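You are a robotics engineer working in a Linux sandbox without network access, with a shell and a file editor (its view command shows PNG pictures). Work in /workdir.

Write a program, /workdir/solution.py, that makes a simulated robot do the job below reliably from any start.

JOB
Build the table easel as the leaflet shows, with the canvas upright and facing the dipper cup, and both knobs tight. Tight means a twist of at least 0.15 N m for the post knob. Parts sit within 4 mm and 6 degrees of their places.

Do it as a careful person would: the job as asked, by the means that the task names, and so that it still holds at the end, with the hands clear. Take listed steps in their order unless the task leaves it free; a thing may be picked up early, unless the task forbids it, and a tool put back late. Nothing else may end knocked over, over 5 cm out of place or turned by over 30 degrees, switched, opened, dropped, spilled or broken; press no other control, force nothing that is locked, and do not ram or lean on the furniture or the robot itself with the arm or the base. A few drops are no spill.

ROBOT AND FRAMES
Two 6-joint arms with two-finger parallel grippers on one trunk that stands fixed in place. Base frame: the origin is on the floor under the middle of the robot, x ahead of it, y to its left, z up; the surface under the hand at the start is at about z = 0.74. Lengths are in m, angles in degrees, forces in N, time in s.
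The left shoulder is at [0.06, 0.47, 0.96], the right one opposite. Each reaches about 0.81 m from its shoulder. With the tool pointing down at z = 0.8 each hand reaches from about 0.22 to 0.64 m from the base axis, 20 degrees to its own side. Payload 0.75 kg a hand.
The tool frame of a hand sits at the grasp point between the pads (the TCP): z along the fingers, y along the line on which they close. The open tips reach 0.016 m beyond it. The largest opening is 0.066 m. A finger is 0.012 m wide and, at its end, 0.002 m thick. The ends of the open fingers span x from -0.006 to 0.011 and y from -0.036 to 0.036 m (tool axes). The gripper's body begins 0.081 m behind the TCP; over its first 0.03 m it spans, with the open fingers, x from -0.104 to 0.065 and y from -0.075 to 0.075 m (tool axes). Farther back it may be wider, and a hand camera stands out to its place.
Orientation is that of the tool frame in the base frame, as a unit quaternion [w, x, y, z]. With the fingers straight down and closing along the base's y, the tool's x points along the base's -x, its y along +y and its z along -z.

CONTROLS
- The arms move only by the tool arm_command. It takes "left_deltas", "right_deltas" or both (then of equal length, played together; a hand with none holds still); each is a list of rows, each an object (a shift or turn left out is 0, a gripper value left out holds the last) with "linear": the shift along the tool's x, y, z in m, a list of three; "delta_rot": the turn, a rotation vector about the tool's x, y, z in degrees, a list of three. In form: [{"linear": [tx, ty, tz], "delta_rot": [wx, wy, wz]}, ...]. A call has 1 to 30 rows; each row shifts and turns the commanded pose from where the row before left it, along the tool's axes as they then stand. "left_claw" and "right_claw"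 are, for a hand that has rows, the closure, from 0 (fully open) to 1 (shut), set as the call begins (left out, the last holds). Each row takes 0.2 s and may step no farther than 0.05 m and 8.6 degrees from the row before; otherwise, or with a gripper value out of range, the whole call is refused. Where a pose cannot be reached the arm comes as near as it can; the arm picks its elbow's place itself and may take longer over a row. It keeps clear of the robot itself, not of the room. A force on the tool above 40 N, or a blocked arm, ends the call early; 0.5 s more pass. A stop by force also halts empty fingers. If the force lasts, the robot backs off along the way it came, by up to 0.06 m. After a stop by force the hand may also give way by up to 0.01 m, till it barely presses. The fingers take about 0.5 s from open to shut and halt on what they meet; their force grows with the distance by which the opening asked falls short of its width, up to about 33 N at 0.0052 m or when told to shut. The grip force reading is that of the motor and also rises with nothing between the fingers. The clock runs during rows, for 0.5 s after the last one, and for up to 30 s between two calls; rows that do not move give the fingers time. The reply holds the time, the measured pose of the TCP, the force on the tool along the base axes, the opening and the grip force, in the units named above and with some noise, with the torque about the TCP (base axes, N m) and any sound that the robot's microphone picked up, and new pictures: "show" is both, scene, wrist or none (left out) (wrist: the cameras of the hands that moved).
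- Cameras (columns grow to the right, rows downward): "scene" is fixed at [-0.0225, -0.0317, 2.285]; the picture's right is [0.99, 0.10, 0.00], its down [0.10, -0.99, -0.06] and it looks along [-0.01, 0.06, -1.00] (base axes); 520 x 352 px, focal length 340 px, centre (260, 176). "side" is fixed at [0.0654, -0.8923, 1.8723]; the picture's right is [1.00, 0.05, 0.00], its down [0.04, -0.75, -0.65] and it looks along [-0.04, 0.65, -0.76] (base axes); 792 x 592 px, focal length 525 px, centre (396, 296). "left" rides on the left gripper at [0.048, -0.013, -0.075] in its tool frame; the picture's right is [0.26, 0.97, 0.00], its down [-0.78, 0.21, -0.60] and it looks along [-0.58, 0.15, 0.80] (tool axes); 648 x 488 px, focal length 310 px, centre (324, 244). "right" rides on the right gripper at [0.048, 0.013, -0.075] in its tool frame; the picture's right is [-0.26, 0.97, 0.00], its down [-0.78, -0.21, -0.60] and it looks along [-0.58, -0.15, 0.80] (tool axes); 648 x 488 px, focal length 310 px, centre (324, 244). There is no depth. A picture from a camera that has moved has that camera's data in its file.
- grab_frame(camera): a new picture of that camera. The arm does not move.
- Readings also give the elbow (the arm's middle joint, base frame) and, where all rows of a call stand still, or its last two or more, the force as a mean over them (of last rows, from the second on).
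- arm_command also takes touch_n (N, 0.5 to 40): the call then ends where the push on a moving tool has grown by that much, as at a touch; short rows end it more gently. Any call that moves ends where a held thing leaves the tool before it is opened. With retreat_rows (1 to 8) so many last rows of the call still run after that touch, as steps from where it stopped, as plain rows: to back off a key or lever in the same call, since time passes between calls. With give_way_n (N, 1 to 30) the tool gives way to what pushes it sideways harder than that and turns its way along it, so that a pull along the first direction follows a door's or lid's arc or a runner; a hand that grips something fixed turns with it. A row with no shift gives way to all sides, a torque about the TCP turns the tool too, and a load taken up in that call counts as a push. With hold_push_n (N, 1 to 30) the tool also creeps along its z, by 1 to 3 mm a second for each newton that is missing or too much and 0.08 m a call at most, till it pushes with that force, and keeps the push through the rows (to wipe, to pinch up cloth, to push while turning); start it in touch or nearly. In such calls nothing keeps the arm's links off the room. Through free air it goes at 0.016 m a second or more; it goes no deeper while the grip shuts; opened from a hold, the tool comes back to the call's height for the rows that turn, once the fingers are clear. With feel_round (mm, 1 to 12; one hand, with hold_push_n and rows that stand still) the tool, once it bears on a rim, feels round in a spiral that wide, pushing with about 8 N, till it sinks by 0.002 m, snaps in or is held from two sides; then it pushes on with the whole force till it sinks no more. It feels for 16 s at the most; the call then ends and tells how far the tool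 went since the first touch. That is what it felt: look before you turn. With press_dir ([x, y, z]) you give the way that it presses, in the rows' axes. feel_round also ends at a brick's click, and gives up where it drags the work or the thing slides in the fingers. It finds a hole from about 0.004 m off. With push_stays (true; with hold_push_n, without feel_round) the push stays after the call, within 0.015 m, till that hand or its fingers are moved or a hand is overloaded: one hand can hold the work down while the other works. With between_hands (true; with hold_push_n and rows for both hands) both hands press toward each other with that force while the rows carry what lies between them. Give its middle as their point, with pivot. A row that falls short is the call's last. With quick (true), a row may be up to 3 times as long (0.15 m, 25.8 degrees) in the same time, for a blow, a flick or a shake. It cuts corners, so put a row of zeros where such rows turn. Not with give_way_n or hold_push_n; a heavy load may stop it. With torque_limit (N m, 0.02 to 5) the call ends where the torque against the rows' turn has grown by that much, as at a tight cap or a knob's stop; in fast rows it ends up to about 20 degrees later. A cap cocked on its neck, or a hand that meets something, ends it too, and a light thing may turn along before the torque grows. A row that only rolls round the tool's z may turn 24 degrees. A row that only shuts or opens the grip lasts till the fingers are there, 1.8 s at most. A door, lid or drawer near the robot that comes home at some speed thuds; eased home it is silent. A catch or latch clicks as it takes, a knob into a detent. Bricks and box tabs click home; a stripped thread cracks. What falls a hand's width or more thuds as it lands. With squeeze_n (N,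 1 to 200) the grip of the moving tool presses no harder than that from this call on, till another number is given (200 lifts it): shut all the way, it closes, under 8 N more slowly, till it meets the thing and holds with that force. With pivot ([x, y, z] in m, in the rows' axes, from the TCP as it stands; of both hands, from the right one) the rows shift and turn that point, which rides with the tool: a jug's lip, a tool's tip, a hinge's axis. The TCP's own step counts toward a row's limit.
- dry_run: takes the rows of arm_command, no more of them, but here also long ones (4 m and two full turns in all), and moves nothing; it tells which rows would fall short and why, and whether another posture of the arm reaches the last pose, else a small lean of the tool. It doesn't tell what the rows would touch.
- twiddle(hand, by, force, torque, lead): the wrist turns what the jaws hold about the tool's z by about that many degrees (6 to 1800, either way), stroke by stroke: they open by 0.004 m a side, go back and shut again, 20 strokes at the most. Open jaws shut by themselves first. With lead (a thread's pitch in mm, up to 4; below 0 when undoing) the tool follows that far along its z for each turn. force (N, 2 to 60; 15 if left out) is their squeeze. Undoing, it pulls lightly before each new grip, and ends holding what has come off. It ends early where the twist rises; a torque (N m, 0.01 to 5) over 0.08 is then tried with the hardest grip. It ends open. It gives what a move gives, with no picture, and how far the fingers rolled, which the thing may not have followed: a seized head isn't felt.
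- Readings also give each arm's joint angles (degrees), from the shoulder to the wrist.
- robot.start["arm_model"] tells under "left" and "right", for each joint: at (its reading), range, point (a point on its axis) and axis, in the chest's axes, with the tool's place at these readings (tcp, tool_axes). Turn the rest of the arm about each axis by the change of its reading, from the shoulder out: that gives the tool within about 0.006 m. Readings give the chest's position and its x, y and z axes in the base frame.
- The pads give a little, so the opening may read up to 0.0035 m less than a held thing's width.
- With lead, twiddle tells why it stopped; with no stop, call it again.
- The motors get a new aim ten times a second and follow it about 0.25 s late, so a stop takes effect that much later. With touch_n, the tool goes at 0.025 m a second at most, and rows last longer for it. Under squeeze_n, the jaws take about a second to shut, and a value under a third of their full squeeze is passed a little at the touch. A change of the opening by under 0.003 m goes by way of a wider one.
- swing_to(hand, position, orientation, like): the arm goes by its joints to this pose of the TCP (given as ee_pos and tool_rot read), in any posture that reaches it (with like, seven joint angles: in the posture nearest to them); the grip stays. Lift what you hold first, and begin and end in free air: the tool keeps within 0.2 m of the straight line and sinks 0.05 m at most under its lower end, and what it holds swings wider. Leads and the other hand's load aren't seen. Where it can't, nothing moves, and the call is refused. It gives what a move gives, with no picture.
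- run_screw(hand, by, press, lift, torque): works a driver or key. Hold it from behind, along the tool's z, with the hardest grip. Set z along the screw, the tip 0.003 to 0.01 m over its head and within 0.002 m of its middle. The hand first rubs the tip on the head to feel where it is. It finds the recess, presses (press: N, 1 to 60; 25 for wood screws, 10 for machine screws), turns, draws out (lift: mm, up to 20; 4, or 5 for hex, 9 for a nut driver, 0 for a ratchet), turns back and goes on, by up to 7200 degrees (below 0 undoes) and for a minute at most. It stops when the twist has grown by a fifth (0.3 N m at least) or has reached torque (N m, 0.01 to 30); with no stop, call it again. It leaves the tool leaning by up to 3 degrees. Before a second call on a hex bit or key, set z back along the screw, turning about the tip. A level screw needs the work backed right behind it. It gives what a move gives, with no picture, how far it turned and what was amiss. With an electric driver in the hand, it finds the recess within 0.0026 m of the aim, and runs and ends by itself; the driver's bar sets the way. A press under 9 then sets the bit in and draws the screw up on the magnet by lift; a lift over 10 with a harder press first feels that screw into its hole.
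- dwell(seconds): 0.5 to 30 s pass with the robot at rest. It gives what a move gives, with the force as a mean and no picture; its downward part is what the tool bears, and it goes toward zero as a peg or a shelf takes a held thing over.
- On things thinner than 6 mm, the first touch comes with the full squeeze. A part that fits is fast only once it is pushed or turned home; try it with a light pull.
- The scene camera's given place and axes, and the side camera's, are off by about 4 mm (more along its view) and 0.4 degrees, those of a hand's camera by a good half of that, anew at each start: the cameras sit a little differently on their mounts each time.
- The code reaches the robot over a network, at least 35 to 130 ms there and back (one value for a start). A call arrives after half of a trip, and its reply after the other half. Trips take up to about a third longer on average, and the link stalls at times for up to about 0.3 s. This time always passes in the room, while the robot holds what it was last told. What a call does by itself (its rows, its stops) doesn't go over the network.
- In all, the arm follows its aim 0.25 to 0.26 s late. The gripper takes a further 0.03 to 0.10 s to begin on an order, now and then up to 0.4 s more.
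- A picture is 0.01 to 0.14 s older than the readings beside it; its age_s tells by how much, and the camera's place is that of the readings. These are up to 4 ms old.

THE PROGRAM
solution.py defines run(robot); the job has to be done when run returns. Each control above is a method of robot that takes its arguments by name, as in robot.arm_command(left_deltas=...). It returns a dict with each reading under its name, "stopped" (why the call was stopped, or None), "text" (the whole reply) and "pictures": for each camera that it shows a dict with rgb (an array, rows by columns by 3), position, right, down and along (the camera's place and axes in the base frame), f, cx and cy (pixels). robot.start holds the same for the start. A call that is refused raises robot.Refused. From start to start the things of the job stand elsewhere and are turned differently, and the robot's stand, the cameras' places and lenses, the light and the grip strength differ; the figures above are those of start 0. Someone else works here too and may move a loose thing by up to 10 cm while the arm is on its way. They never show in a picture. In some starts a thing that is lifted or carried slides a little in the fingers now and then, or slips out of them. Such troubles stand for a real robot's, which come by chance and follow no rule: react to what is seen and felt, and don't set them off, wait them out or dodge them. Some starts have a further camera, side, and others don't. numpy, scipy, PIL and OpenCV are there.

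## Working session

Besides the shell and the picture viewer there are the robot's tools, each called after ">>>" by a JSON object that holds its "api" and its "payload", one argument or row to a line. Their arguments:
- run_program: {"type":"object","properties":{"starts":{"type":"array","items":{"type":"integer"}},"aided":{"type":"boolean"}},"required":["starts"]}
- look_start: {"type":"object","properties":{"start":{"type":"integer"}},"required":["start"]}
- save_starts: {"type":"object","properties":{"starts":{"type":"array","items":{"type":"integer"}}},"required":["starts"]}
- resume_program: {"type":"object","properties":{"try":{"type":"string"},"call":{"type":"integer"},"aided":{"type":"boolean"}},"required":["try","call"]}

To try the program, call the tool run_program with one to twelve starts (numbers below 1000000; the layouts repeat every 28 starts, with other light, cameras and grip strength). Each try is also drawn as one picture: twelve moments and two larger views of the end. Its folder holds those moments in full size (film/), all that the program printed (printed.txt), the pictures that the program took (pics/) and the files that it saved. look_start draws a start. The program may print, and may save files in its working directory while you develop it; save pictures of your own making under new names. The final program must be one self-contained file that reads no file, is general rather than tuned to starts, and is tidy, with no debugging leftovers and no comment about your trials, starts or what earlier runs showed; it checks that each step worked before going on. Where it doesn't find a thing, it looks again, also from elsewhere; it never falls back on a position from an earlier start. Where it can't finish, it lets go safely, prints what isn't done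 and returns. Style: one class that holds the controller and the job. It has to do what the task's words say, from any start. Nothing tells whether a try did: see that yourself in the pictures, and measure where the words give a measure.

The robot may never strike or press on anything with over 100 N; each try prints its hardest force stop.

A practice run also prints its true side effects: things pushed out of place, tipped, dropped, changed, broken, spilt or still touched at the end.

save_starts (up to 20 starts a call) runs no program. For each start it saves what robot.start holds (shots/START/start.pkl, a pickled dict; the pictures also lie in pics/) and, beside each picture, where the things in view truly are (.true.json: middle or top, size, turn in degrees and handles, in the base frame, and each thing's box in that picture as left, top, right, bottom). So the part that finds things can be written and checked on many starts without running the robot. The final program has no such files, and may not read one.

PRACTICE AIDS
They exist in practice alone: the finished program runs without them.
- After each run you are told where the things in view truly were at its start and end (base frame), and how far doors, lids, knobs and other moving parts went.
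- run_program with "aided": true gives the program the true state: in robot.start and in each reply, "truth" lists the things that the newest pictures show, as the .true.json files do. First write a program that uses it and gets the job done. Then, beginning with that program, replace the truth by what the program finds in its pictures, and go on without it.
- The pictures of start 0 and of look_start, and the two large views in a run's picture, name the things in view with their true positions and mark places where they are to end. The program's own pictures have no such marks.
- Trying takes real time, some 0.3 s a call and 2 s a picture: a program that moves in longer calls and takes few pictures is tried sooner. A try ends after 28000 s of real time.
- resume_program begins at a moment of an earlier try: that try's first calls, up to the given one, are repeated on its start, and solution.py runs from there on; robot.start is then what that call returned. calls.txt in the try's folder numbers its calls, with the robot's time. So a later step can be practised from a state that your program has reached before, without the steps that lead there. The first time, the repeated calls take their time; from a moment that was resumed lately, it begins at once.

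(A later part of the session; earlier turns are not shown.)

```bash
cd /workdir && cat src/e_control.py
```

```text
# ---------------------------------------------------------------- the easel

SITE = (340, 0, -90)
LIFT = 45.0
TIGHT, FIRM = 0.23, 0.19
STROKE, FREE_THREAD = 300, 5 * 360
KIT = ("holder", "canvas", "ledge", "rail", "clamp", "collar", "collar", "cup", "leaflet",
       "knob", "knob")
LOOSE = ("collar", "ledge", "clamp", "rail", "knob", "cup")
SOCKET_FLOOR, COLLAR_TOP = 10.0, BLOCK_TOP + 26
WOOD_TOP, STUD_TOP = SOCKET_FLOOR + WOOD_LENGTH, SOCKET_FLOOR + POST_LENGTH
GROOVE_FLOOR, RECESS_FLOOR = COLLAR_TOP + 11.5, 12.0


def new_step(kind, x, y, z, mouth, peak, home=-1.5):
    """A part's seat on the foot, and three heights over it: where the part enters its fit, where it
    passes over all that is in the way, and how far down the hand takes it."""
    return Record(kind=kind, seat=shift(x, y, z), entry=mouth - z, rise=peak + 15 - z, home=home,
                  part=None, prepared=kind not in LOOSE)


def leaflet_steps():
    return [
        *(new_step("post", x, POST_LINE, SOCKET_FLOOR, BLOCK_TOP, 48) for x in POSTS_AT[::-1]),
        *(new_step("collar", x, POST_LINE, BLOCK_TOP, WOOD_TOP, STUD_TOP) for x in POSTS_AT),
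        new_step("ledge", 0, POST_LINE - 10, COLLAR_TOP, WOOD_TOP, STUD_TOP),
        new_step("canvas", 0, POST_LINE, GROOVE_FLOOR, COLLAR_TOP + 16, STUD_TOP),
        new_step("clamp", 0, POST_LINE, GROOVE_FLOOR + 86, WOOD_TOP, STUD_TOP),
        new_step("rail", 0, POST_LINE, WOOD_TOP, STUD_TOP, STUD_TOP + 5),
        *(new_step("knob", x, POST_LINE, WOOD_TOP + 12, STUD_TOP, STUD_TOP + 5, 4.5) for x in POSTS_AT),
        new_step("cup", 0, RECESS_AT, RECESS_FLOOR, PLATE, 40)]


def make_grips(points, yaws, tilts, best_tilt, width, leans=0, skews=0, shortfalls=0):
    """Tool poses in a thing's frame, for points given as (x, y, z, cost). A tilt above 0 lowers the
    side with the hand's camera. For awkward places the hand may also lean across the thing, stand
    askew or stop short; `pulled` is how the thing would move if it came into line with the jaws."""
    index, yaw, tilt, lean, skew, short = grid(range(len(points)), yaws, tilts, leans, skews,
                                               shortfalls).T
    x, y, z, cost = np.array(points, float)[index.astype(int)].T
    pulled = (shift(x, y - 0.33 * lean, z + np.radians(abs(lean)) * width / 2)
              @ turn(Z, skew) @ turn(X, lean) @ shift(-x, -y, -z))
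    tool = shift(x, y, z) @ turn(Z, yaw) @ turn(Y, 180 - tilt) @ inv(shift(*PAD[:2], PAD[2] + short))
    awkward = lean.any() or short.any()
    return Record(tool=pulled @ tool, pulled=pulled, width=width, opening=width + 14 + 2 * awkward,
                  margin=0.2 if awkward else 1.5,
                  cost=cost + 0.4 * abs(tilt - best_tilt) + 2 * (abs(lean) + short) + abs(skew))


def along_bar(cost):
    return [(x, 0, 13.5, cost * abs(x)) for x in span(88, 44)]


TWO_WAYS, FOUR_WAYS, ALL_WAYS = (0, 180), range(0, 360, 90), range(0, 360, 15)
GRIPS = {
    "foot": make_grips([(x, POST_LINE + y, 34, abs(y) / 3) for y in (0, -12, 12) for x in POSTS_AT],
                       (90, 270), span(40, 10), 0, 36),
    "post": make_grips([(0, 0, 60, 0), (0, 0, 75, 2)], FOUR_WAYS, range(45, 86, 5), 55, 14),
    "collar": make_grips([(0, 0, 15, 0)], FOUR_WAYS, range(-60, 71, 2), 50, 26),
    "ledge": make_grips([(x, 0, 13.5, abs(x) / 2) for x in (0, 5, -5)], TWO_WAYS, span(50, 2), 18, 48),
    "canvas": make_grips([(0, 0, 78, 0)], TWO_WAYS, span(50, 5), 15, 16),
    "clamp": make_grips([(0, 0, 13.5, 0)], TWO_WAYS, span(50, 5), 15, 28),
    "rail": make_grips([(0, 0, 13.5, 0)], TWO_WAYS, span(50, 5), 15, 24),
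    "knob": make_grips([(0, 0, 15, 0)], ALL_WAYS, span(50, 10), 0, 26),
    "cup": make_grips([(0, 0, 22, 0)], ALL_WAYS, span(50, 10), 0, 38),
}
# Good enough to move a part to a better spot on the table, not to mount it.
AWKWARD_GRIPS = {
    "collar": make_grips([(0, 0, 14, 0)], FOUR_WAYS, (-45, -30, 30, 40, 46, 50, 54, 58), 50, 26,
                         skews=span(24, 8), shortfalls=(0, 6, 11, 15)),
    "ledge": make_grips(along_bar(0.4), TWO_WAYS, span(50, 10), 0, 48, span(8, 4), span(10, 10)),
    "clamp": make_grips(along_bar(0.3), TWO_WAYS, span(50, 10), 0, 28, span(14, 7), span(10, 10)),
    "rail": make_grips(along_bar(0.3), TWO_WAYS, span(50, 10), 0, 24, span(16, 4), span(10, 10)),
    "knob": make_grips([(0, 0, 15, 0)], ALL_WAYS, (-50, -45, 45, 50, 55), 0, 26, shortfalls=(3, 6)),
    "cup": make_grips([(0, 0, 20, 0)], ALL_WAYS, (-50, -45, 45, 50, 55, 60), 0, 38, shortfalls=(3, 6)),
}
SCREWING = make_grips([(-PAD[0], 0, 14, 0)], 0, 0, 0, 26)
SCREWING.tool, SCREWING.cost = turn(Z, ALL_WAYS) @ SCREWING.tool, np.zeros(len(ALL_WAYS))
SLEEVING = make_grips([(0, 0, 15, 0)], FOUR_WAYS, range(52, 71), 54, 26)
# Shut fingertips, corner first, just over the holes of a bar.
HOOKS = {kind: make_grips([(x, y, SHAPES[kind].size[Z] + 10, 0) for x in POSTS_AT], ALL_WAYS,
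                          (-45, 45), 45, -15, shortfalls=5)
         for kind, y in (("ledge", 10), ("clamp", 0), ("rail", 0))}
MOUNTING_GRIPS = {**GRIPS, "knob": SCREWING, "collar": SLEEVING}
# How far from its middle a part meets its guides.
FITS = {"ledge": (80, 0), "clamp": (80, 0), "rail": (80, 0), "canvas": (60, 0), "cup": (14, 14)}

# Expected size of each arm's errors: joint zeros, camera mount, place of the shoulder.
TUNE_SPREAD = np.array([1.5, 1.5, 1.5, 3, 3, 2, 1.5, 1.5, 1.5, .2, .2, .2, 4, 4, 4, .7, .7, .7])


def new_thing(kind, pose):
    return Record(kind=kind, shape=SHAPES[kind], pose=pose, seat=None, support=0.0, merit=0.0)


def tuned_base(hand, tune):
    return shift(*SHOULDER[hand]) @ twist(tune[12:]) @ inv(shift(*SHOULDER[hand]))


def tuned_tool(hand, tune, joints):
    return tuned_base(hand, tune) @ tool_pose(hand, joints + tune[:6])


def tuned_mount(hand, tune):
    return CAMERA[hand] @ twist(tune[6:12])


def way_out(tool, rise):
    """Where the empty hand comes from and goes back to: along its fingers if it leans far."""
    return np.where(tool[..., 2:3, 2:3] > -0.75, tool @ shift(0, 0, -60), shift(0, 0, rise) @ tool)


def cheapest(moves):
    return min(filter(None, moves), key=lambda move: move.cost, default=None)


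def without(things, *unwanted):
    return [thing for thing in things if all(thing is not other for other in unwanted)]


# ---------------------------------------------------------------- controller and job

class EaselBuilder:
    def __init__(self, robot):
        self.robot = robot
        self.arms = {hand: Record(hand=hand, tune=np.zeros(18), bias=0, load=None, shut=False)
                     for hand in HANDS}
        self.things = []
        self.foot = self.site = self.front = self.table_ends = None
        self.steps = leaflet_steps()
        self.sightings = []
        self.random = np.random.default_rng(0)
        self.read(robot.start)
        for arm in self.arms.values():
            arm.aim = arm.target = arm.joints
            arm.way = np.zeros(6)

    # ------------------------------------------------------------ state of the arms

    def read(self, reply):
        for hand, arm in self.arms.items():
            w, x, y, z = reply[hand + "_tool_rot"]
            tool = shift(*np.multiply(reply[hand + "_ee_pos"], 1000))
            tool[:3, :3] = Rotation.from_quat([x, y, z, w]).as_matrix()
            rounded = np.delete(reply[hand + "_joint angles"], 2)
            exact = joint_angles(hand, tool, np.copysign(1, rounded[4]))
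            arm.joints = exact if abs(exact - rounded).max() < 1.5 else rounded
            arm.opening = reply[hand + "_gripper_width"] * 1000
            if arm.load:
                arm.load.pose = self.tool(arm) @ arm.hold
        return reply

    def other(self, arm):
        return self.arms[HANDS[arm.hand == "left"]]

    def tool(self, arm, joints=None):
        return tuned_tool(arm.hand, arm.tune, arm.joints if joints is None else joints)

    def solve(self, arm, tool, bend=None):
        bend = np.sign(arm.joints[4]) if bend is None else bend
        tool = inv(tuned_base(arm.hand, arm.tune)) @ tool
        return joint_angles(arm.hand, tool, bend) - arm.tune[:6]

    def body(self, arm, joints=None, opening=None):
        """Balls that fill the hand and the arm."""
        joints = arm.joints if joints is None else joints
        base = tuned_base(arm.hand, arm.tune)
        upper, fore, tool = (base @ link for link in links(arm.hand, joints + arm.tune[:6]))
        return np.concatenate([
            moved_balls(tool, hand_balls(arm.hand, arm.opening if opening is None else opening)),
            moved_balls(fore, grid(range(0, 300, 40), 0, 0, 40)),
            moved_balls(upper, grid(0, 0, range(100, 301, 50), 45))], -2)

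    def clearance(self, arm, joints, opening=None, scene=None, partner=None):
        """The least gap round the arm and its load, for each row of joint angles. A load also
        keeps its distance from the table's edge."""
        opening = arm.opening if opening is None else opening
        things = without(scene or self.things, arm.load) + [TABLE_TOP, PLATFORM]
        partner = self.body(self.other(arm)) if partner is None else partner
        rows, least = joints.reshape(-1, 6), np.empty(joints.shape[:-1])
        for some in batches(len(rows), 400):
            balls = self.body(arm, rows[some], opening)
            room = [stand_gap(arm.hand, rows[some], opening)]
            if arm.load:
                poses = self.tool(arm, rows[some]) @ arm.hold
                balls = np.concatenate([balls, moved_balls(poses, arm.load.shape.balls)], -2)
                room.append(np.maximum(poses[:, X, 3] - self.front, 5))
            room += [gaps(balls, things), gaps_between(balls[:, ::2], partner[::2]) - 20]
            least.flat[some] = np.min(room, axis=0)
        return least

    # ------------------------------------------------------------ moving

    def way_is_free(self, arm, stops, margin):
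        if slack(np.array(stops[1:])).min() < 0 or (arm.load and np.ptp(np.sign(stops)[:, 4])):
            return False
        for fineness in (0.1, 1):
            for a, b in zip(stops, stops[1:]):
                count = int(abs(b - a) @ (.7, .7, .6, .3, .3, .15) * fineness) + 3
                if self.clearance(arm, np.linspace(a, b, count)).min() < margin:
                    return False
        return True

    def routes(self, arm, goal):
        """Free ways to the goal, each as the joint angles to pass through."""
        ends = np.array([arm.joints, goal])
        room = self.clearance(arm, ends).min()
        margin = min(15, 0.8 * room, room) - 0.5
        if self.way_is_free(arm, ends, margin):
            yield [goal]
        for attempt in range(600):
            noise = self.random.normal(0, 1, (2, 6)) * (1, .6, 1, 1, 1, 1) - (0, 1.5, 0, 0, 0, 0)
            stops = np.clip(ends + noise * (2 + attempt / 20), LOWEST, HIGHEST)
            stops[:, 2] = np.maximum(stops[:, 2], 40)
            if self.way_is_free(arm, [arm.joints, *stops, goal], margin):
                yield [*stops, goal]

    def swing(self, arm, goal):
        """Takes the arm through free air to the given joint angles."""
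        for _ in range(5):
            if abs(arm.joints - goal).max() < 1.5:
                return
            stops = next(self.routes(arm, goal), None)
            if stops is None:
                break
            try:
                for stop in stops:
                    legs = int(abs((stop - arm.joints) / (35, 25, 35, 70, 60, 100)).max()) + 1
                    for joints in np.linspace(arm.joints, stop, legs + 1)[1:]:
                        if abs(joints[4]) > 12:
                            self.swing_leg(arm, joints)
            except self.robot.Refused:
                continue
        raise RuntimeError(f"the {arm.hand} arm found no free way")

    def park(self):
        for arm in self.arms.values():
            self.swing(arm, PARKED)

    def swing_leg(self, arm, joints):
        way = np.tanh((joints - arm.joints) / 0.3)
        aim = joints - lag(arm.hand, joints, way)
        tool = tool_pose(arm.hand, aim)
        x, y, z, w = Rotation.from_matrix(tool[:3, :3]).as_quat().tolist()
        reply = self.robot.swing_to(hand=arm.hand, position=(tool[:3, 3] / 1000).tolist(),
                                    orientation=[w, x, y, z], like=np.insert(aim, 2, 0).tolist())
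        arm.aim, arm.target, arm.way, arm.bias = aim, joints, way, 0
        self.take_note(arm, reply)

    def steer(self, arm, aims, **options):
        """Sends the arm's aim through the given joint angles, one row for each."""
        tools = tool_pose(arm.hand, np.vstack([arm.aim, aims]))
        rows = [{"linear": (step[:3] / 1000).tolist(), "delta_rot": step[3:].tolist()}
                for step in untwist(inv(tools[:-1]) @ tools[1:])]
        for i in range(0, len(rows), 30):
            part = {arm.hand + "_deltas": rows[i:i + 30]}
            arm.aim = aims[i:i + 30][-1]
            reply = self.take_note(arm, self.robot.arm_command(**part, **options))
            if reply["stopped"]:
                break
        return reply

    def take_note(self, arm, reply):
        """Takes in the reply to a move. Raises LookupError if the load has left the fingers."""
        self.read(reply)
        if reply["stopped"]:
            arm.aim, arm.target = arm.joints - lag(arm.hand, arm.joints, 0) - arm.bias, arm.joints
        if arm.load and arm.opening < GRIPS[arm.load.kind].width - 6:
            lost, arm.load = arm.load, None
            raise LookupError(f"the {lost.kind} slipped out of the fingers", lost)
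        return reply

    def follow(self, arm, path, **options):
        """Takes the joints along a path, aiming off to allow for their sag and friction."""
        aims = []
        for joints in path:
            arm.way, arm.target = np.clip(arm.way + (joints - arm.target) / 0.06, -1, 1), joints
            aims.append(joints - lag(arm.hand, joints, arm.way) - arm.bias)
        return self.steer(arm, np.array(aims), **options)

    def line(self, arm, start, goal, pace):
        """Joint angles along a straight line of the tool, `pace` millimetres apart."""
        motion = untwist(inv(start) @ goal)
        count = int(max(norm(motion[:3]) / pace, norm(motion[3:]) / (0.4 * pace))) + 1
        path = self.solve(arm, start @ twist(np.linspace(0, 1, count + 1)[1:, None] * motion))
        if np.isnan(path).any():
            raise RuntimeError(f"the {arm.hand} arm cannot reach that far")
        return path

    def glide(self, arm, goal, pace=10.0):
        self.follow(arm, self.line(arm, self.tool(arm, arm.target), goal, pace))

    def settle(self, arm, goal, points=((0, 0, 0),), tolerance=0.7):
        """Brings points of the tool exactly to their places for the goal. Each try backs off a
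        little and comes down again, so that friction acts alike, and allows for the last miss."""
        target = self.solve(arm, goal)
        above = self.solve(arm, shift(0, 0, 5) @ goal) - target
        if np.isnan(above).any():
            raise RuntimeError(f"the {arm.hand} arm cannot reach that far")
        back = target + above + np.where(above < 0, -0.15, 0.15)
        for gain in (1, .7, .5, .5):
            away = self.line(arm, self.tool(arm, arm.target), self.tool(arm, back), 12)
            self.follow(arm, [*away, *np.linspace(back, target, 10)])
            miss = apply(self.tool(arm), np.array(points)) - apply(goal, np.array(points))
            if norm(miss * (1, 1, 0.5)).max() < tolerance:
                break
            arm.bias = np.clip(arm.bias + gain * (arm.joints - target), -1, 1)

    def rub(self, arm, goal, points, radius):
        """Eases off and takes points of the tool twice round their places for the goal."""
        drift = (apply(self.tool(arm), points) - apply(goal, points)).mean(0)
        angles = np.linspace(0, 4 * np.pi, 28)
        swell = np.sqrt(np.clip(np.sin(angles / 4), 0, 1))
        motions = shift(radius * swell * np.cos(angles) - swell * drift[X] / 2,
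                        radius * swell * np.sin(angles) - swell * drift[Y] / 2, 2 * swell)
        self.follow(arm, self.solve(arm, motions @ goal))

    def roll(self, arm, degrees, pace=23.0, **options):
        """Turns the hand about its own axis, clockwise as seen along the fingers."""
        change = np.array([0, 0, 0, 0, 0, SIDE[arm.hand] * degrees])
        steps = np.linspace(0, 1, int(abs(degrees) / pace) + 2)[1:, None]
        arm.target = arm.target + change
        return self.steer(arm, arm.aim + steps * change, **options)

    def set_jaws(self, arm, opening, squeeze=200):
        arm.shut = opening == 0
        claw = {arm.hand + "_claw": float(np.clip(1 - opening / FULL_OPENING, 0, 1))}
        self.steer(arm, np.array([arm.aim] * 5), squeeze_n=squeeze, **claw)

    # ------------------------------------------------------------ looking

    def look(self, *arms):
        """New views from the cameras of these arms."""
        rows = {arm.hand + "_deltas": [{}] for arm in arms}
        reply = self.read(self.robot.arm_command(**rows, show="wrist"))
        return [self.make_view(arm, reply["pictures"][arm.hand]) for arm in arms]

    def make_view(self, arm, picture):
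        mount = tuned_mount(arm.hand, arm.tune)
        view = Record(hand=arm.hand, joints=arm.joints, pose=self.tool(arm) @ mount, maps=None,
                      focal=picture["f"], centre=np.array([picture["cx"], picture["cy"]]) - 0.5,
                      image=cv2.GaussianBlur(picture["rgb"].astype(np.uint8), (0, 0), 0.7),
                      balls=self.body(self.other(arm)))
        view.free = finger_free(view, mount, arm.opening)
        return view

    def viewpoints(self, arm, target, distances, slopes):
        """Joint angles that show the target in the half of the picture that the fingers leave
        free, with the place of the camera for each."""
        bearing, slope, roll, distance = grid(range(0, 360, 15), slopes, range(0, 360, 15),
                                              distances).T
        cameras = (shift(*target) @ turn(Z, bearing) @ turn(Y, 90 + slope) @ turn(Z, roll)
                   @ shift(0, 0, -distance) @ turn(X, -15))
        tools = cameras @ inv(tuned_mount(arm.hand, arm.tune))
        joints = np.vstack([self.solve(arm, tools, bend) for bend in (1, -1)])
        usable = (slack(joints) > 6) & (joints[:, 2] > 35)
        return joints[usable], np.vstack([cameras[:, :3, 3]] * 2)[usable]

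    def go_and_see(self, arm, points, distances, slopes, across=(0, 0, 0), partner=None):
        """Brings the camera to a near place with a free line of sight to the points, if possible
        one that crosses the given direction."""
        middle = points.mean(0)
        joints, eyes = self.viewpoints(arm, middle, distances, slopes)
        cost = (abs(joints - arm.joints) @ (.2, .2, .2, .1, .1, .05) + 0.2 * norm(eyes - middle)
                + 80 * abs(unit((eyes - middle) * (1, 1, 0)) @ across))
        partner = self.body(self.other(arm)) if partner is None else partner
        order, best = np.argsort(cost), (np.inf, None)
        for some in (order[part] for part in batches(len(order), 100)):
            if cost[some[0]] < best[0]:
                for i in some[self.clearance(arm, joints[some], partner=partner) > 25]:
                    if cost[i] < best[0]:
                        hidden = blocked(points, eyes[i], self.things, partner).mean()
                        best = min(best, (cost[i] + 150 * hidden, joints[i]), key=first)
        if best[1] is not None:
            self.swing(arm, best[1])
        return best[1] is not None

    def note_sighting(self, view, foot, place):
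        """Keeps where a view shows the foot that stands at this place, as a measure of the arm's
        errors. Sightings that share a place are of the same pose."""
        if foot.support > 0.55 and foot.shown > 30:
            self.sightings.append(Record(hand=view.hand, joints=view.joints, place=place,
                                         seen=inv(view.pose) @ foot.pose,
                                         trust=np.linalg.cholesky(inv(foot.doubt)).T))

    def learn_from_easel(self, views):
        before = self.foot.pose
        place = on_table(*before[:2, 3], heading(before))
        for view in views:
            loose = [(self.foot, UNKNOWN)] + [(part, MOUNTED * 2) for part in self.mounted()]
            self.set_easel(before)
            fit([view], loose, self.things, (3, 2, 2))
            self.note_sighting(view, self.foot, place)
        self.set_easel(place)
        if self.sightings[-1].place is place:
            self.calibrate()

    def calibrate(self):
        """Finds the errors of both arms from all sightings of the foot."""
        feet = np.array([s.place for s in self.sightings])
        groups, member = np.unique(feet[:, 0, 3], return_inverse=True)
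        unseen = inv(np.array([s.seen for s in self.sightings]))
        joints, trust, hands = (np.array([getattr(s, key) for s in self.sightings])
                                for key in ("joints", "trust", "hand"))

        def misfit(values):
            x, y, yaw = values[36:].reshape(-1, 3)[member].T
            cameras = np.empty_like(feet)
            for hand, tune in zip(HANDS, values[:36].reshape(2, 18)):
                own = hands == hand
                cameras[own] = tuned_tool(hand, tune, joints[own]) @ tuned_mount(hand, tune)
            errors = untwist(unseen @ inv(cameras) @ feet @ shift(x, y, 0) @ turn(Z, yaw))
            errors = (trust @ errors[..., None])[..., 0]
            errors /= (1 + norm(errors)[:, None] ** 2 / 16) ** 0.3
            return np.r_[errors.ravel(), values[:36] / np.tile(TUNE_SPREAD, 2), values[36:] / 50]

        start = np.r_[np.ravel([arm.tune for arm in self.arms.values()]), np.zeros(3 * len(groups))]
        result = least_squares(misfit, start, method="lm", ftol=1e-4)
        for arm, tune in zip(self.arms.values(), result.x[:36].reshape(2, 18)):
            arm.tune = tune
        x, y, yaw = result.x[36:].reshape(-1, 3)[member[-1]]
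        self.set_easel(feet[-1] @ shift(x, y, 0) @ turn(Z, yaw))
        return norm(result.fun[:6 * len(feet)].reshape(-1, 6))
```

```bash
cd /workdir && cat src/f_afind.py src/f_plan.py
```

```text
    # ------------------------------------------------------------ finding the things

    def look_down_at(self, arm, spots, distance=380):
        """Views of spots on the table from high above."""
        views = []
        for x, y in spots:
            if self.go_and_see(arm, np.array([(x, y, TABLE)]), (distance,), (65, 77, 89)):
                views += self.look(arm)
        return views

    def overview(self, arm):
        side = -SIDE[arm.hand]
        views = self.look_down_at(arm, ((290, 350 * side), (560, 370 * side),
                                        (600, 100 * side), (300, 70 * side)))
        self.swing(arm, PARKED)
        return views

    def sight_foot(self, arm):
        """Looks about until this arm's camera, still uncorrected, shows the foot well."""
        spots = [(400, 50), (520, -50), (400, -150), (450, 200), (330, -30), (580, 100)]
        for spot in ([self.foot.pose[:2, 3]] if self.foot else []) + spots:
            for view in self.look_down_at(arm, [spot]):
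                for _, pose in likely_poses(mosaics([view]), SHAPES["foot"], np.eye(4), 2):
                    foot = new_thing("foot", pose)
                    fit([view], [(foot, UNKNOWN)], [], (8, 6, 4, 3, 2, 2))
                    if foot.support > 0.7 and foot.shown > 100:
                        self.foot = self.foot or new_thing("foot", pose)
                        self.note_sighting(view, foot, self.foot.pose)
                        return self.swing(arm, PARKED)
        raise RuntimeError("the easel's foot was not found")

    def circle_foot(self, arm):
        """Sights the foot from seven postures that differ as much as they can."""
        joints, _ = self.viewpoints(arm, self.foot.pose[:3, 3], (340, 380), (50, 60, 70, 80, 89))
        joints = self.random.permutation(joints)[:1500]
        joints = joints[self.clearance(arm, joints) > 20]
        postures, views = [joints[norm(joints - arm.joints).argmin()]], []
        while len(postures) < 7:
            apart = norm((joints[:, None] - np.array(postures)) * (1, 1, 1, .6, .8, .4)).min(1)
            postures.append(joints[apart.argmax()])
        while postures:
            self.swing(arm, postures.pop(norm(np.array(postures) - arm.joints).argmin()))
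            views += self.look(arm)
            view, foot = views[-1], new_thing("foot", self.foot.pose)
            turns = grid(0, 0, 0, span(6, .5), span(6, .5), span(6, 2))
            foot.pose = hunt([view], [foot], view.pose, turns, []) @ foot.pose
            fit([view], [(foot, UNKNOWN)], [], (8, 6, 4, 3, 2, 2))
            self.note_sighting(view, foot, self.sightings[0].place)
        return views

    def survey(self):
        """Learns the arms' errors from views of the foot, then finds everything on the table."""
        self.things, self.foot, self.sightings, views = [UNSEEN], None, [], []
        self.park()
        for arm in self.arms.values():
            self.sight_foot(arm)
        self.calibrate()
        for arm in self.arms.values():
            views += self.circle_foot(arm) + self.overview(arm)
        misfits = self.calibrate()
        if len(misfits) < 10 or np.median(misfits) > 3:
            return False
        for view in views:
            tune = self.arms[view.hand].tune
            view.pose = tuned_tool(view.hand, tune, view.joints) @ tuned_mount(view.hand, tune)
        self.things, mosaic = [self.foot], mosaics(views)
        for kind in KIT:
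            self.add(self.find(kind, views, mosaic), views)
        self.front = max(table_front(mosaic), self.extent(X)[0] - 70)
        self.table_ends = self.fence()
        self.things.append(self.table_ends)
        return True

    def extent(self, axis):
        """From where to where the job's own things lie."""
        values = np.hstack([apply(thing.pose, thing.shape.points)[:, axis] for thing in self.things
                            if thing.kind not in ("leaflet", "obstacle")])
        return values.min(), values.max()

    def fence(self):
        """The two ends of the table, where other work lies."""
        right, left = self.extent(Y)
        return obstacle((170, 1000, max(450, left + 50), 900, 0, 830),
                        (170, 1000, -900, min(-450, right - 50), 0, 830))

    def no_ground(self, overhang):
        """Where nothing may be put."""
        return [PLATFORM, self.table_ends, obstacle((-400, self.front - overhang, -900, 900, 0, 830))]

    def find(self, kind, views, mosaic, middle=(450, 0), reach=(600, 560)):
        """The best match for a thing of this kind where no known thing stands."""
        lying, matches = shift(0, 0, 6 * (kind == "canvas")), [new_thing(kind, np.eye(4))]
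        likely = [(merit / (1 + norm((pose[:2, 3] - middle) / reach) ** 8), pose)
                  for merit, pose in likely_poses(mosaic, SHAPES[kind], lying, 300)]
        for merit, pose in sorted(likely, key=first, reverse=True):
            if gap_to(new_thing(kind, pose), self.things + [PLATFORM]) < -3:
                continue
            if kind == "leaflet":
                slides = grid(span(100, 3), 0, 0, 0, 0, 0)
                leaflet = new_thing(kind, pose)
                nearest = best_views(views, leaflet, self.things, 4)
                pose = hunt(nearest, [leaflet], pose, slides, self.things) @ pose
            for flip in TWO_WAYS[:1 + (kind == "ledge")]:
                thing = new_thing(kind, pose @ turn(Z, flip))
                fit(best_views(views, thing, self.things), [(thing, resting(pose))], self.things,
                    (5, 4, 3, 2))
                thing.merit = merit * thing.support ** 2
                matches.append(thing)
            if len(matches) > 8:
                break
        return max(matches, key=lambda thing: thing.merit)

    def add(self, thing, views):
        """Takes a thing into the scene, with what belongs to it."""
        if thing.kind == "canvas":
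            painted = []
            for side in (-1, 1):
                colours = colour_of(views, thing, grid(span(50, 5), 8.5 * side, range(25, 85, 5)),
                                    self.things) + 0.01
                painted.append((np.log(colours[:, 2] / colours[:, 0]) > 0.3).sum() / (len(colours) + 20))
            thing.pose = thing.pose @ turn(Z, 180 * np.argmax(painted))
            self.things.append(new_thing("rest", thing.pose @ shift(0, 0, -6)))
        self.things.append(thing)
        if thing.kind == "foot":
            self.foot = thing
            self.set_easel(thing.pose)
            self.things += self.mounted()
        if thing.kind == "holder":
            posts = [new_thing("post", thing.pose @ shift(x, 0, 6)) for x in (-35, 35)]
            for post in posts:
                fit(best_views(views, post, self.things), [(post, ON_TABLE)], self.things, (4, 3, 2))
            self.things += sorted(posts, key=lambda post: post.support)[len(self.mounted("post")):]

    def belongings(self, thing):
        """What stands on a thing or under it, and so moves with it."""
        kinds = {"post": ("holder", "post"), "canvas": ("rest",)}.get(thing.kind, ())
        others = [other for other in self.things if other.kind in kinds and other.seat is None]
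        return self.mounted() if thing is self.foot else others

    def locate(self, thing, views):
        """Finds a thing near its supposed place on the table. Raises LookupError if it is gone."""
        yaws = {15: 0, 90: span(24, 3)}.get(thing.shape.period, span(10, 1))
        before = thing.pose
        thing.pose = hunt(views, [thing], before, grid(span(9, 1), span(9, 1), 0, 0, 0, yaws),
                          self.things) @ before
        fit(views, [(thing, ON_TABLE)], self.things, (4, 3, 2, 2))
        if thing.support < 0.4:
            thing.pose = before
            raise LookupError(f"the {thing.kind} is not where it was", thing)

    def seek(self, lost):
        """Looks for a thing that has moved: round its last place, then all over the table."""
        x, y = lost.pose[:2, 3]
        group = [lost, *self.belongings(lost)]
        top = TABLE + 30 + max(thing.shape.size[Z] for thing in group)
        guard = obstacle((x - 200, x + 200, y - 200, y + 200, 0, top))
        self.withdraw()
        fences = [thing for thing in self.things if thing.kind == "obstacle"]
        known = without(self.things, *group, *fences)
        kind, views = "holder" if lost.kind == "post" else lost.kind, []
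        for wide in (False, True):
            self.things = known + fences + [guard]
            self.park()
            if wide:
                views += sum(map(self.overview, self.arms.values()), [])
            else:
                views += self.look_down_at(self.arms[HANDS[int(y < 0)]],
                                           grid((x - 40, x + 40), (y - 40, y + 40)), 320)
            self.things = list(known)
            found = self.find(kind, views, mosaics(views), (x, y), 800 if wide else 200)
            if found.merit > (0.15 if wide else 0.3):
                self.add(found, views)
                return self.things.append(self.fence())
        raise RuntimeError(f"the {lost.kind} was not found again")

    # ------------------------------------------------------------ choosing grips

    def rate(self, arm, thing, pose, rise, grips, scene, wanted=True):
        """The cost of each wanted grip, with the wrist bent either way, for taking or leaving the
        thing at this pose by a vertical stroke of `rise`. Infinite where it cannot be done."""
        cost = np.full((2, len(grips.tool)), np.inf)
        up, index = np.nonzero(np.broadcast_to(wanted, cost.shape))
        heights = np.linspace(0, rise, int(rise / 30) + 2)
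        stroke = (shift(0, 0, heights) @ pose)[:, None] @ grips.tool[index]
        away = way_out(stroke[0], rise)
        joints = self.solve(arm, np.concatenate([stroke, [(stroke[0] + away) / 2, away]]), 1 - 2 * up)
        room = slack(joints).min(0)
        usable = (room > grips.margin) & (np.ptp(joints, axis=0).max(-1) < 90)
        if usable.any():
            joints, resting = joints[:, usable], self.body(self.other(arm), PARKED)
            gap = self.clearance(arm, joints, grips.opening, without(scene, thing), resting)
            hand = moved_balls(self.tool(arm, joints[0]), hand_balls(arm.hand, grips.opening))
            fingers, palm = (gaps(balls, [Record(shape=thing.shape, pose=pose)])
                             for balls in np.split(hand, [2 * len(FINGER_BALLS)], axis=1))
            tight = np.min([gap.min(0), gap[-1] - 8, 2 * fingers - 2, palm - 3], axis=0)
            cost[up[usable], index[usable]] = (
                np.where(tight > grips.margin, 0, np.inf) + 3 * np.maximum(8 - tight, 0)
                + np.maximum(14 - room[usable], 0) + 10 * np.maximum(3 - np.minimum(tight, room[usable]), 0)
                + 0.4 * np.maximum(55 - joints[..., 2].min(0), 0))
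        return cost

    def options(self, thing, poses, rise, grips, scene, wanted=True):
        """For each arm and each of the poses that it can serve, the costs of the grips there."""
        options = [Record(arm=arm, pose=pose, grips=grips,
                          costs=self.rate(arm, thing, pose, rise, grips, scene, wanted) + grips.cost)
                   for arm in self.arms.values() for pose in poses]
        return [option for option in options if np.isfinite(option.costs).any()]

    def seat_options(self, step, part, scene):
        turns = range(0, 360, max(90, part.shape.period))
        poses = self.site @ step.seat @ turn(Z, turns)
        return self.options(part, poses, step.rise, MOUNTING_GRIPS[step.kind], scene)

    def best_move(self, thing, options, pose, scene, few=False):
        """The best of the options, or of a few of the better ones, that also lets the hand take or
        leave the thing at this pose."""
        best = None
        for arm in self.arms.values():
            own = [option for option in options if option.arm is arm]
            if not own:
                continue
            grips, costs = own[0].grips, np.array([option.costs for option in own])
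            promise = costs.min(0) + self.random.uniform(0, 30, costs.shape[1:])
            wanted = promise < (np.sort(promise, axis=None)[24] if few else np.inf)
            costs += self.rate(arm, thing, pose, LIFT, grips, scene, wanted)
            k, up, i = np.unravel_index(costs.argmin(), costs.shape)
            if costs[k, up, i] < (best.cost if best else np.inf):
                best = Record(arm=arm, thing=thing, goal=own[k].pose, cost=costs[k, up, i],
                              bend=1 - 2 * up, grip=grips.tool[i], opening=grips.opening, final=True)
        return best

    def taking_options(self, part):
        """The ways to take a part from where it lies: awkward ones only if there is no good one."""
        options = self.options(part, [part.pose], LIFT, GRIPS[part.kind], self.things)
        if any(option.costs.min() < 45 for option in options):
            return options
        grips = AWKWARD_GRIPS[part.kind]
        room = gap_to(part, without(self.things, part) + [PLATFORM], part.pose @ grips.pulled)
        wanted = room > min(4, room.max() - 2)
        return self.options(part, [part.pose], LIFT, grips, self.things, wanted) or options

    def scene_at(self, step):
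        """The things as they will stand when this step begins."""
        earlier = list(itertools.takewhile(lambda other: other is not step, self.steps))
        gone = {"foot"} | {other.kind for other in earlier}
        return ([thing for thing in self.things if thing.kind not in gone]
                + [new_thing("foot", self.site)]
                + [new_thing(other.kind, self.site @ other.seat) for other in earlier])

    def candidates(self, step):
        """The parts that are left for a step, first the one that lies on the side of its seat."""
        parts = [thing for thing in self.things if thing.kind == step.kind and thing.seat is None]
        return sorted(parts, key=lambda part: part.pose[1, 3] * step.seat[0, 3])

    def free_spots(self, part, taboo):
        """Poses on the table with room round the part, the handier ones mostly first."""
        x, y, yaw = grid(range(250, 610, 25), span(450, 25), range(0, 360, 30)).T
        effort = norm(np.c_[x, y] - (part.pose[:2, 3] + self.site[:2, 3]) / 2)
        order = np.argsort(effort + self.random.uniform(0, 250, len(x)))
        others = [*without(self.things, part), *self.no_ground(0), *taboo]
        for some in np.array_split(order, 50):
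            poses = on_table(x[some], y[some], yaw[some])
            yield from poses[gap_to(part, others, poses) > 22]

    def move_aside(self, part, step, taboo=()):
        """A move to a free spot on the table: one from which the part can go straight to the seat of
        this step, or else one that is halfway there."""
        taking, future, moves = self.taking_options(part), self.scene_at(step), []
        onward = self.seat_options(step, part, future)
        for spot in itertools.islice(self.free_spots(part, taboo), 600 if taking else 0):
            move = self.best_move(part, taking, spot, self.things, few=True)
            if move:
                later = self.best_move(part, onward, spot, future, few=True)
                move.goal, move.final, move.halfway = spot, False, not later
                move.cost += later.cost if later else 200 + norm(spot[:2, 3] - self.site[:2, 3]) / 2
                moves.append(move)
                if sum(not other.halfway for other in moves) == 10:
                    break
        return cheapest(moves)

    def straight_move(self, step, parts, scene):
        onward = self.seat_options(step, parts[0], scene)
        return cheapest(self.best_move(part, onward, part.pose, scene) for part in parts)

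    def plan(self, step):
        """The next move for a step: to the seat if that can be done, else to a better spot."""
        parts = self.candidates(step)
        if step.kind not in LOOSE:
            return self.straight_move(step, parts, self.things)
        moves = itertools.chain((self.straight_move(step, [part], self.things) for part in parts),
                                (self.move_aside(part, step) for part in parts))
        return next(filter(None, moves), None)

    # ------------------------------------------------------------ planning the foot's place

    def loose_parts(self):
        return [thing for thing in self.things if thing.kind in LOOSE and thing.seat is None]

    def foot_path(self, site):
        """Poses that take the foot to the site clear of what must stay and past few loose parts,
        and the cost of that."""
        loose = self.loose_parts()
        fixed = without(self.things, self.foot, *loose) + self.no_ground(20)
        start, end = self.foot.pose[:2, 3], site[:2, 3]
        short = wrap(heading(site) - heading(self.foot.pose))
        margin = min(12, gap_to(self.foot, fixed) - 1)
        progress, best = np.linspace(0, 1, 25), (None, np.inf)
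        for sweep, detour, turning in itertools.product(
                {short, short - np.copysign(360 * (abs(short) > 120), short)},
                grid(span(40, 40), span(40, 40)), ((0, 1), (0, .5), (.5, 1), (.4, .6))):
            places = (start + progress[:, None] * (end - start)
                      + (1 - abs(2 * progress[:, None] - 1)) * detour)
            yaws = heading(self.foot.pose) + np.interp(progress, turning, (0, sweep))
            path = on_table(*places.T, yaws)
            cost = 0.3 * norm(detour) + 0.1 * abs(sweep) - 5 * np.ptp(turning)
            if cost < best[1]:
                room = gap_to(self.foot, fixed, path).min()
                if room > margin:
                    cost += 2 * max(20 - room, 0) + 25 * len(self.swept(path, loose))
                    best = min(best, (path, cost), key=second)
        return best

    def swept(self, path, parts):
        foot = new_thing("foot", np.eye(4))
        return [part for part in parts if gap_to(part, [foot], inv(path) @ part.pose).min() < 14]

    def choose_site(self):
        """A place for the easel that both hands reach, and that the posts and the canvas can be
        brought to in one go."""
        fixed = without(self.things, self.foot, *self.loose_parts()) + self.no_ground(20)
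        offsets = grid(span(40, 20), span(60, 20), span(15, 15))
        sites = on_table(*(offsets + SITE).T)
        room = gap_to(self.foot, fixed, sites)
        cost = norm(offsets) + 3 * np.maximum(35 - room, 0)
        for self.site in sites[np.argsort(cost)[:40]]:
            if all(self.straight_move(step, self.candidates(step), self.scene_at(step))
                   for step in self.steps if step.kind not in LOOSE):
                if self.foot_path(self.site)[0] is not None:
                    return
        raise RuntimeError("there is no place to build the easel")

    def plan_clearing(self, step, path):
        """A move that takes the part for a step out of the foot's way, or to a spot from which it can
        go straight to its seat. None if there is no need or no way yet."""
        part = self.candidates(step)[0]
        swept = self.swept(path, [part])
        if not swept and self.straight_move(step, [part], self.scene_at(step)):
            return None
        move = self.move_aside(part, step, [new_thing("foot", pose) for pose in path[::-3]])
        return move if move and (swept or not move.halfway) else None

    def plan_drag(self, path):
        """The grip that takes the foot farthest along its path, with the part that it covers."""
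        grips, moves = GRIPS["foot"], []
        for arm in self.arms.values():
            costs, joints = grips.cost, None
            for count, pose in enumerate(path, 1):
                before, joints = joints, np.array([self.solve(arm, pose @ grips.tool, bend)
                                                   for bend in (1, -1)])
                going = np.isfinite(costs) & (count == 1 or abs(joints - before).max(-1) < 40)
                costs = np.maximum(costs, grips.cost + self.rate(
                    arm, self.foot, pose, LIFT, grips, self.things, going))
                if np.isinf(costs).all():
                    break
                up, i = np.unravel_index(costs.argmin(), costs.shape)
                moves.append(Record(arm=arm, thing=self.foot, path=path[:count], bend=1 - 2 * up,
                                    cost=costs[up, i] - 5 * count - 30 * (count == len(path)),
                                    grip=grips.tool[i], opening=grips.opening, final=True))
        return cheapest(move for move in moves if len(move.path) > 2)
```

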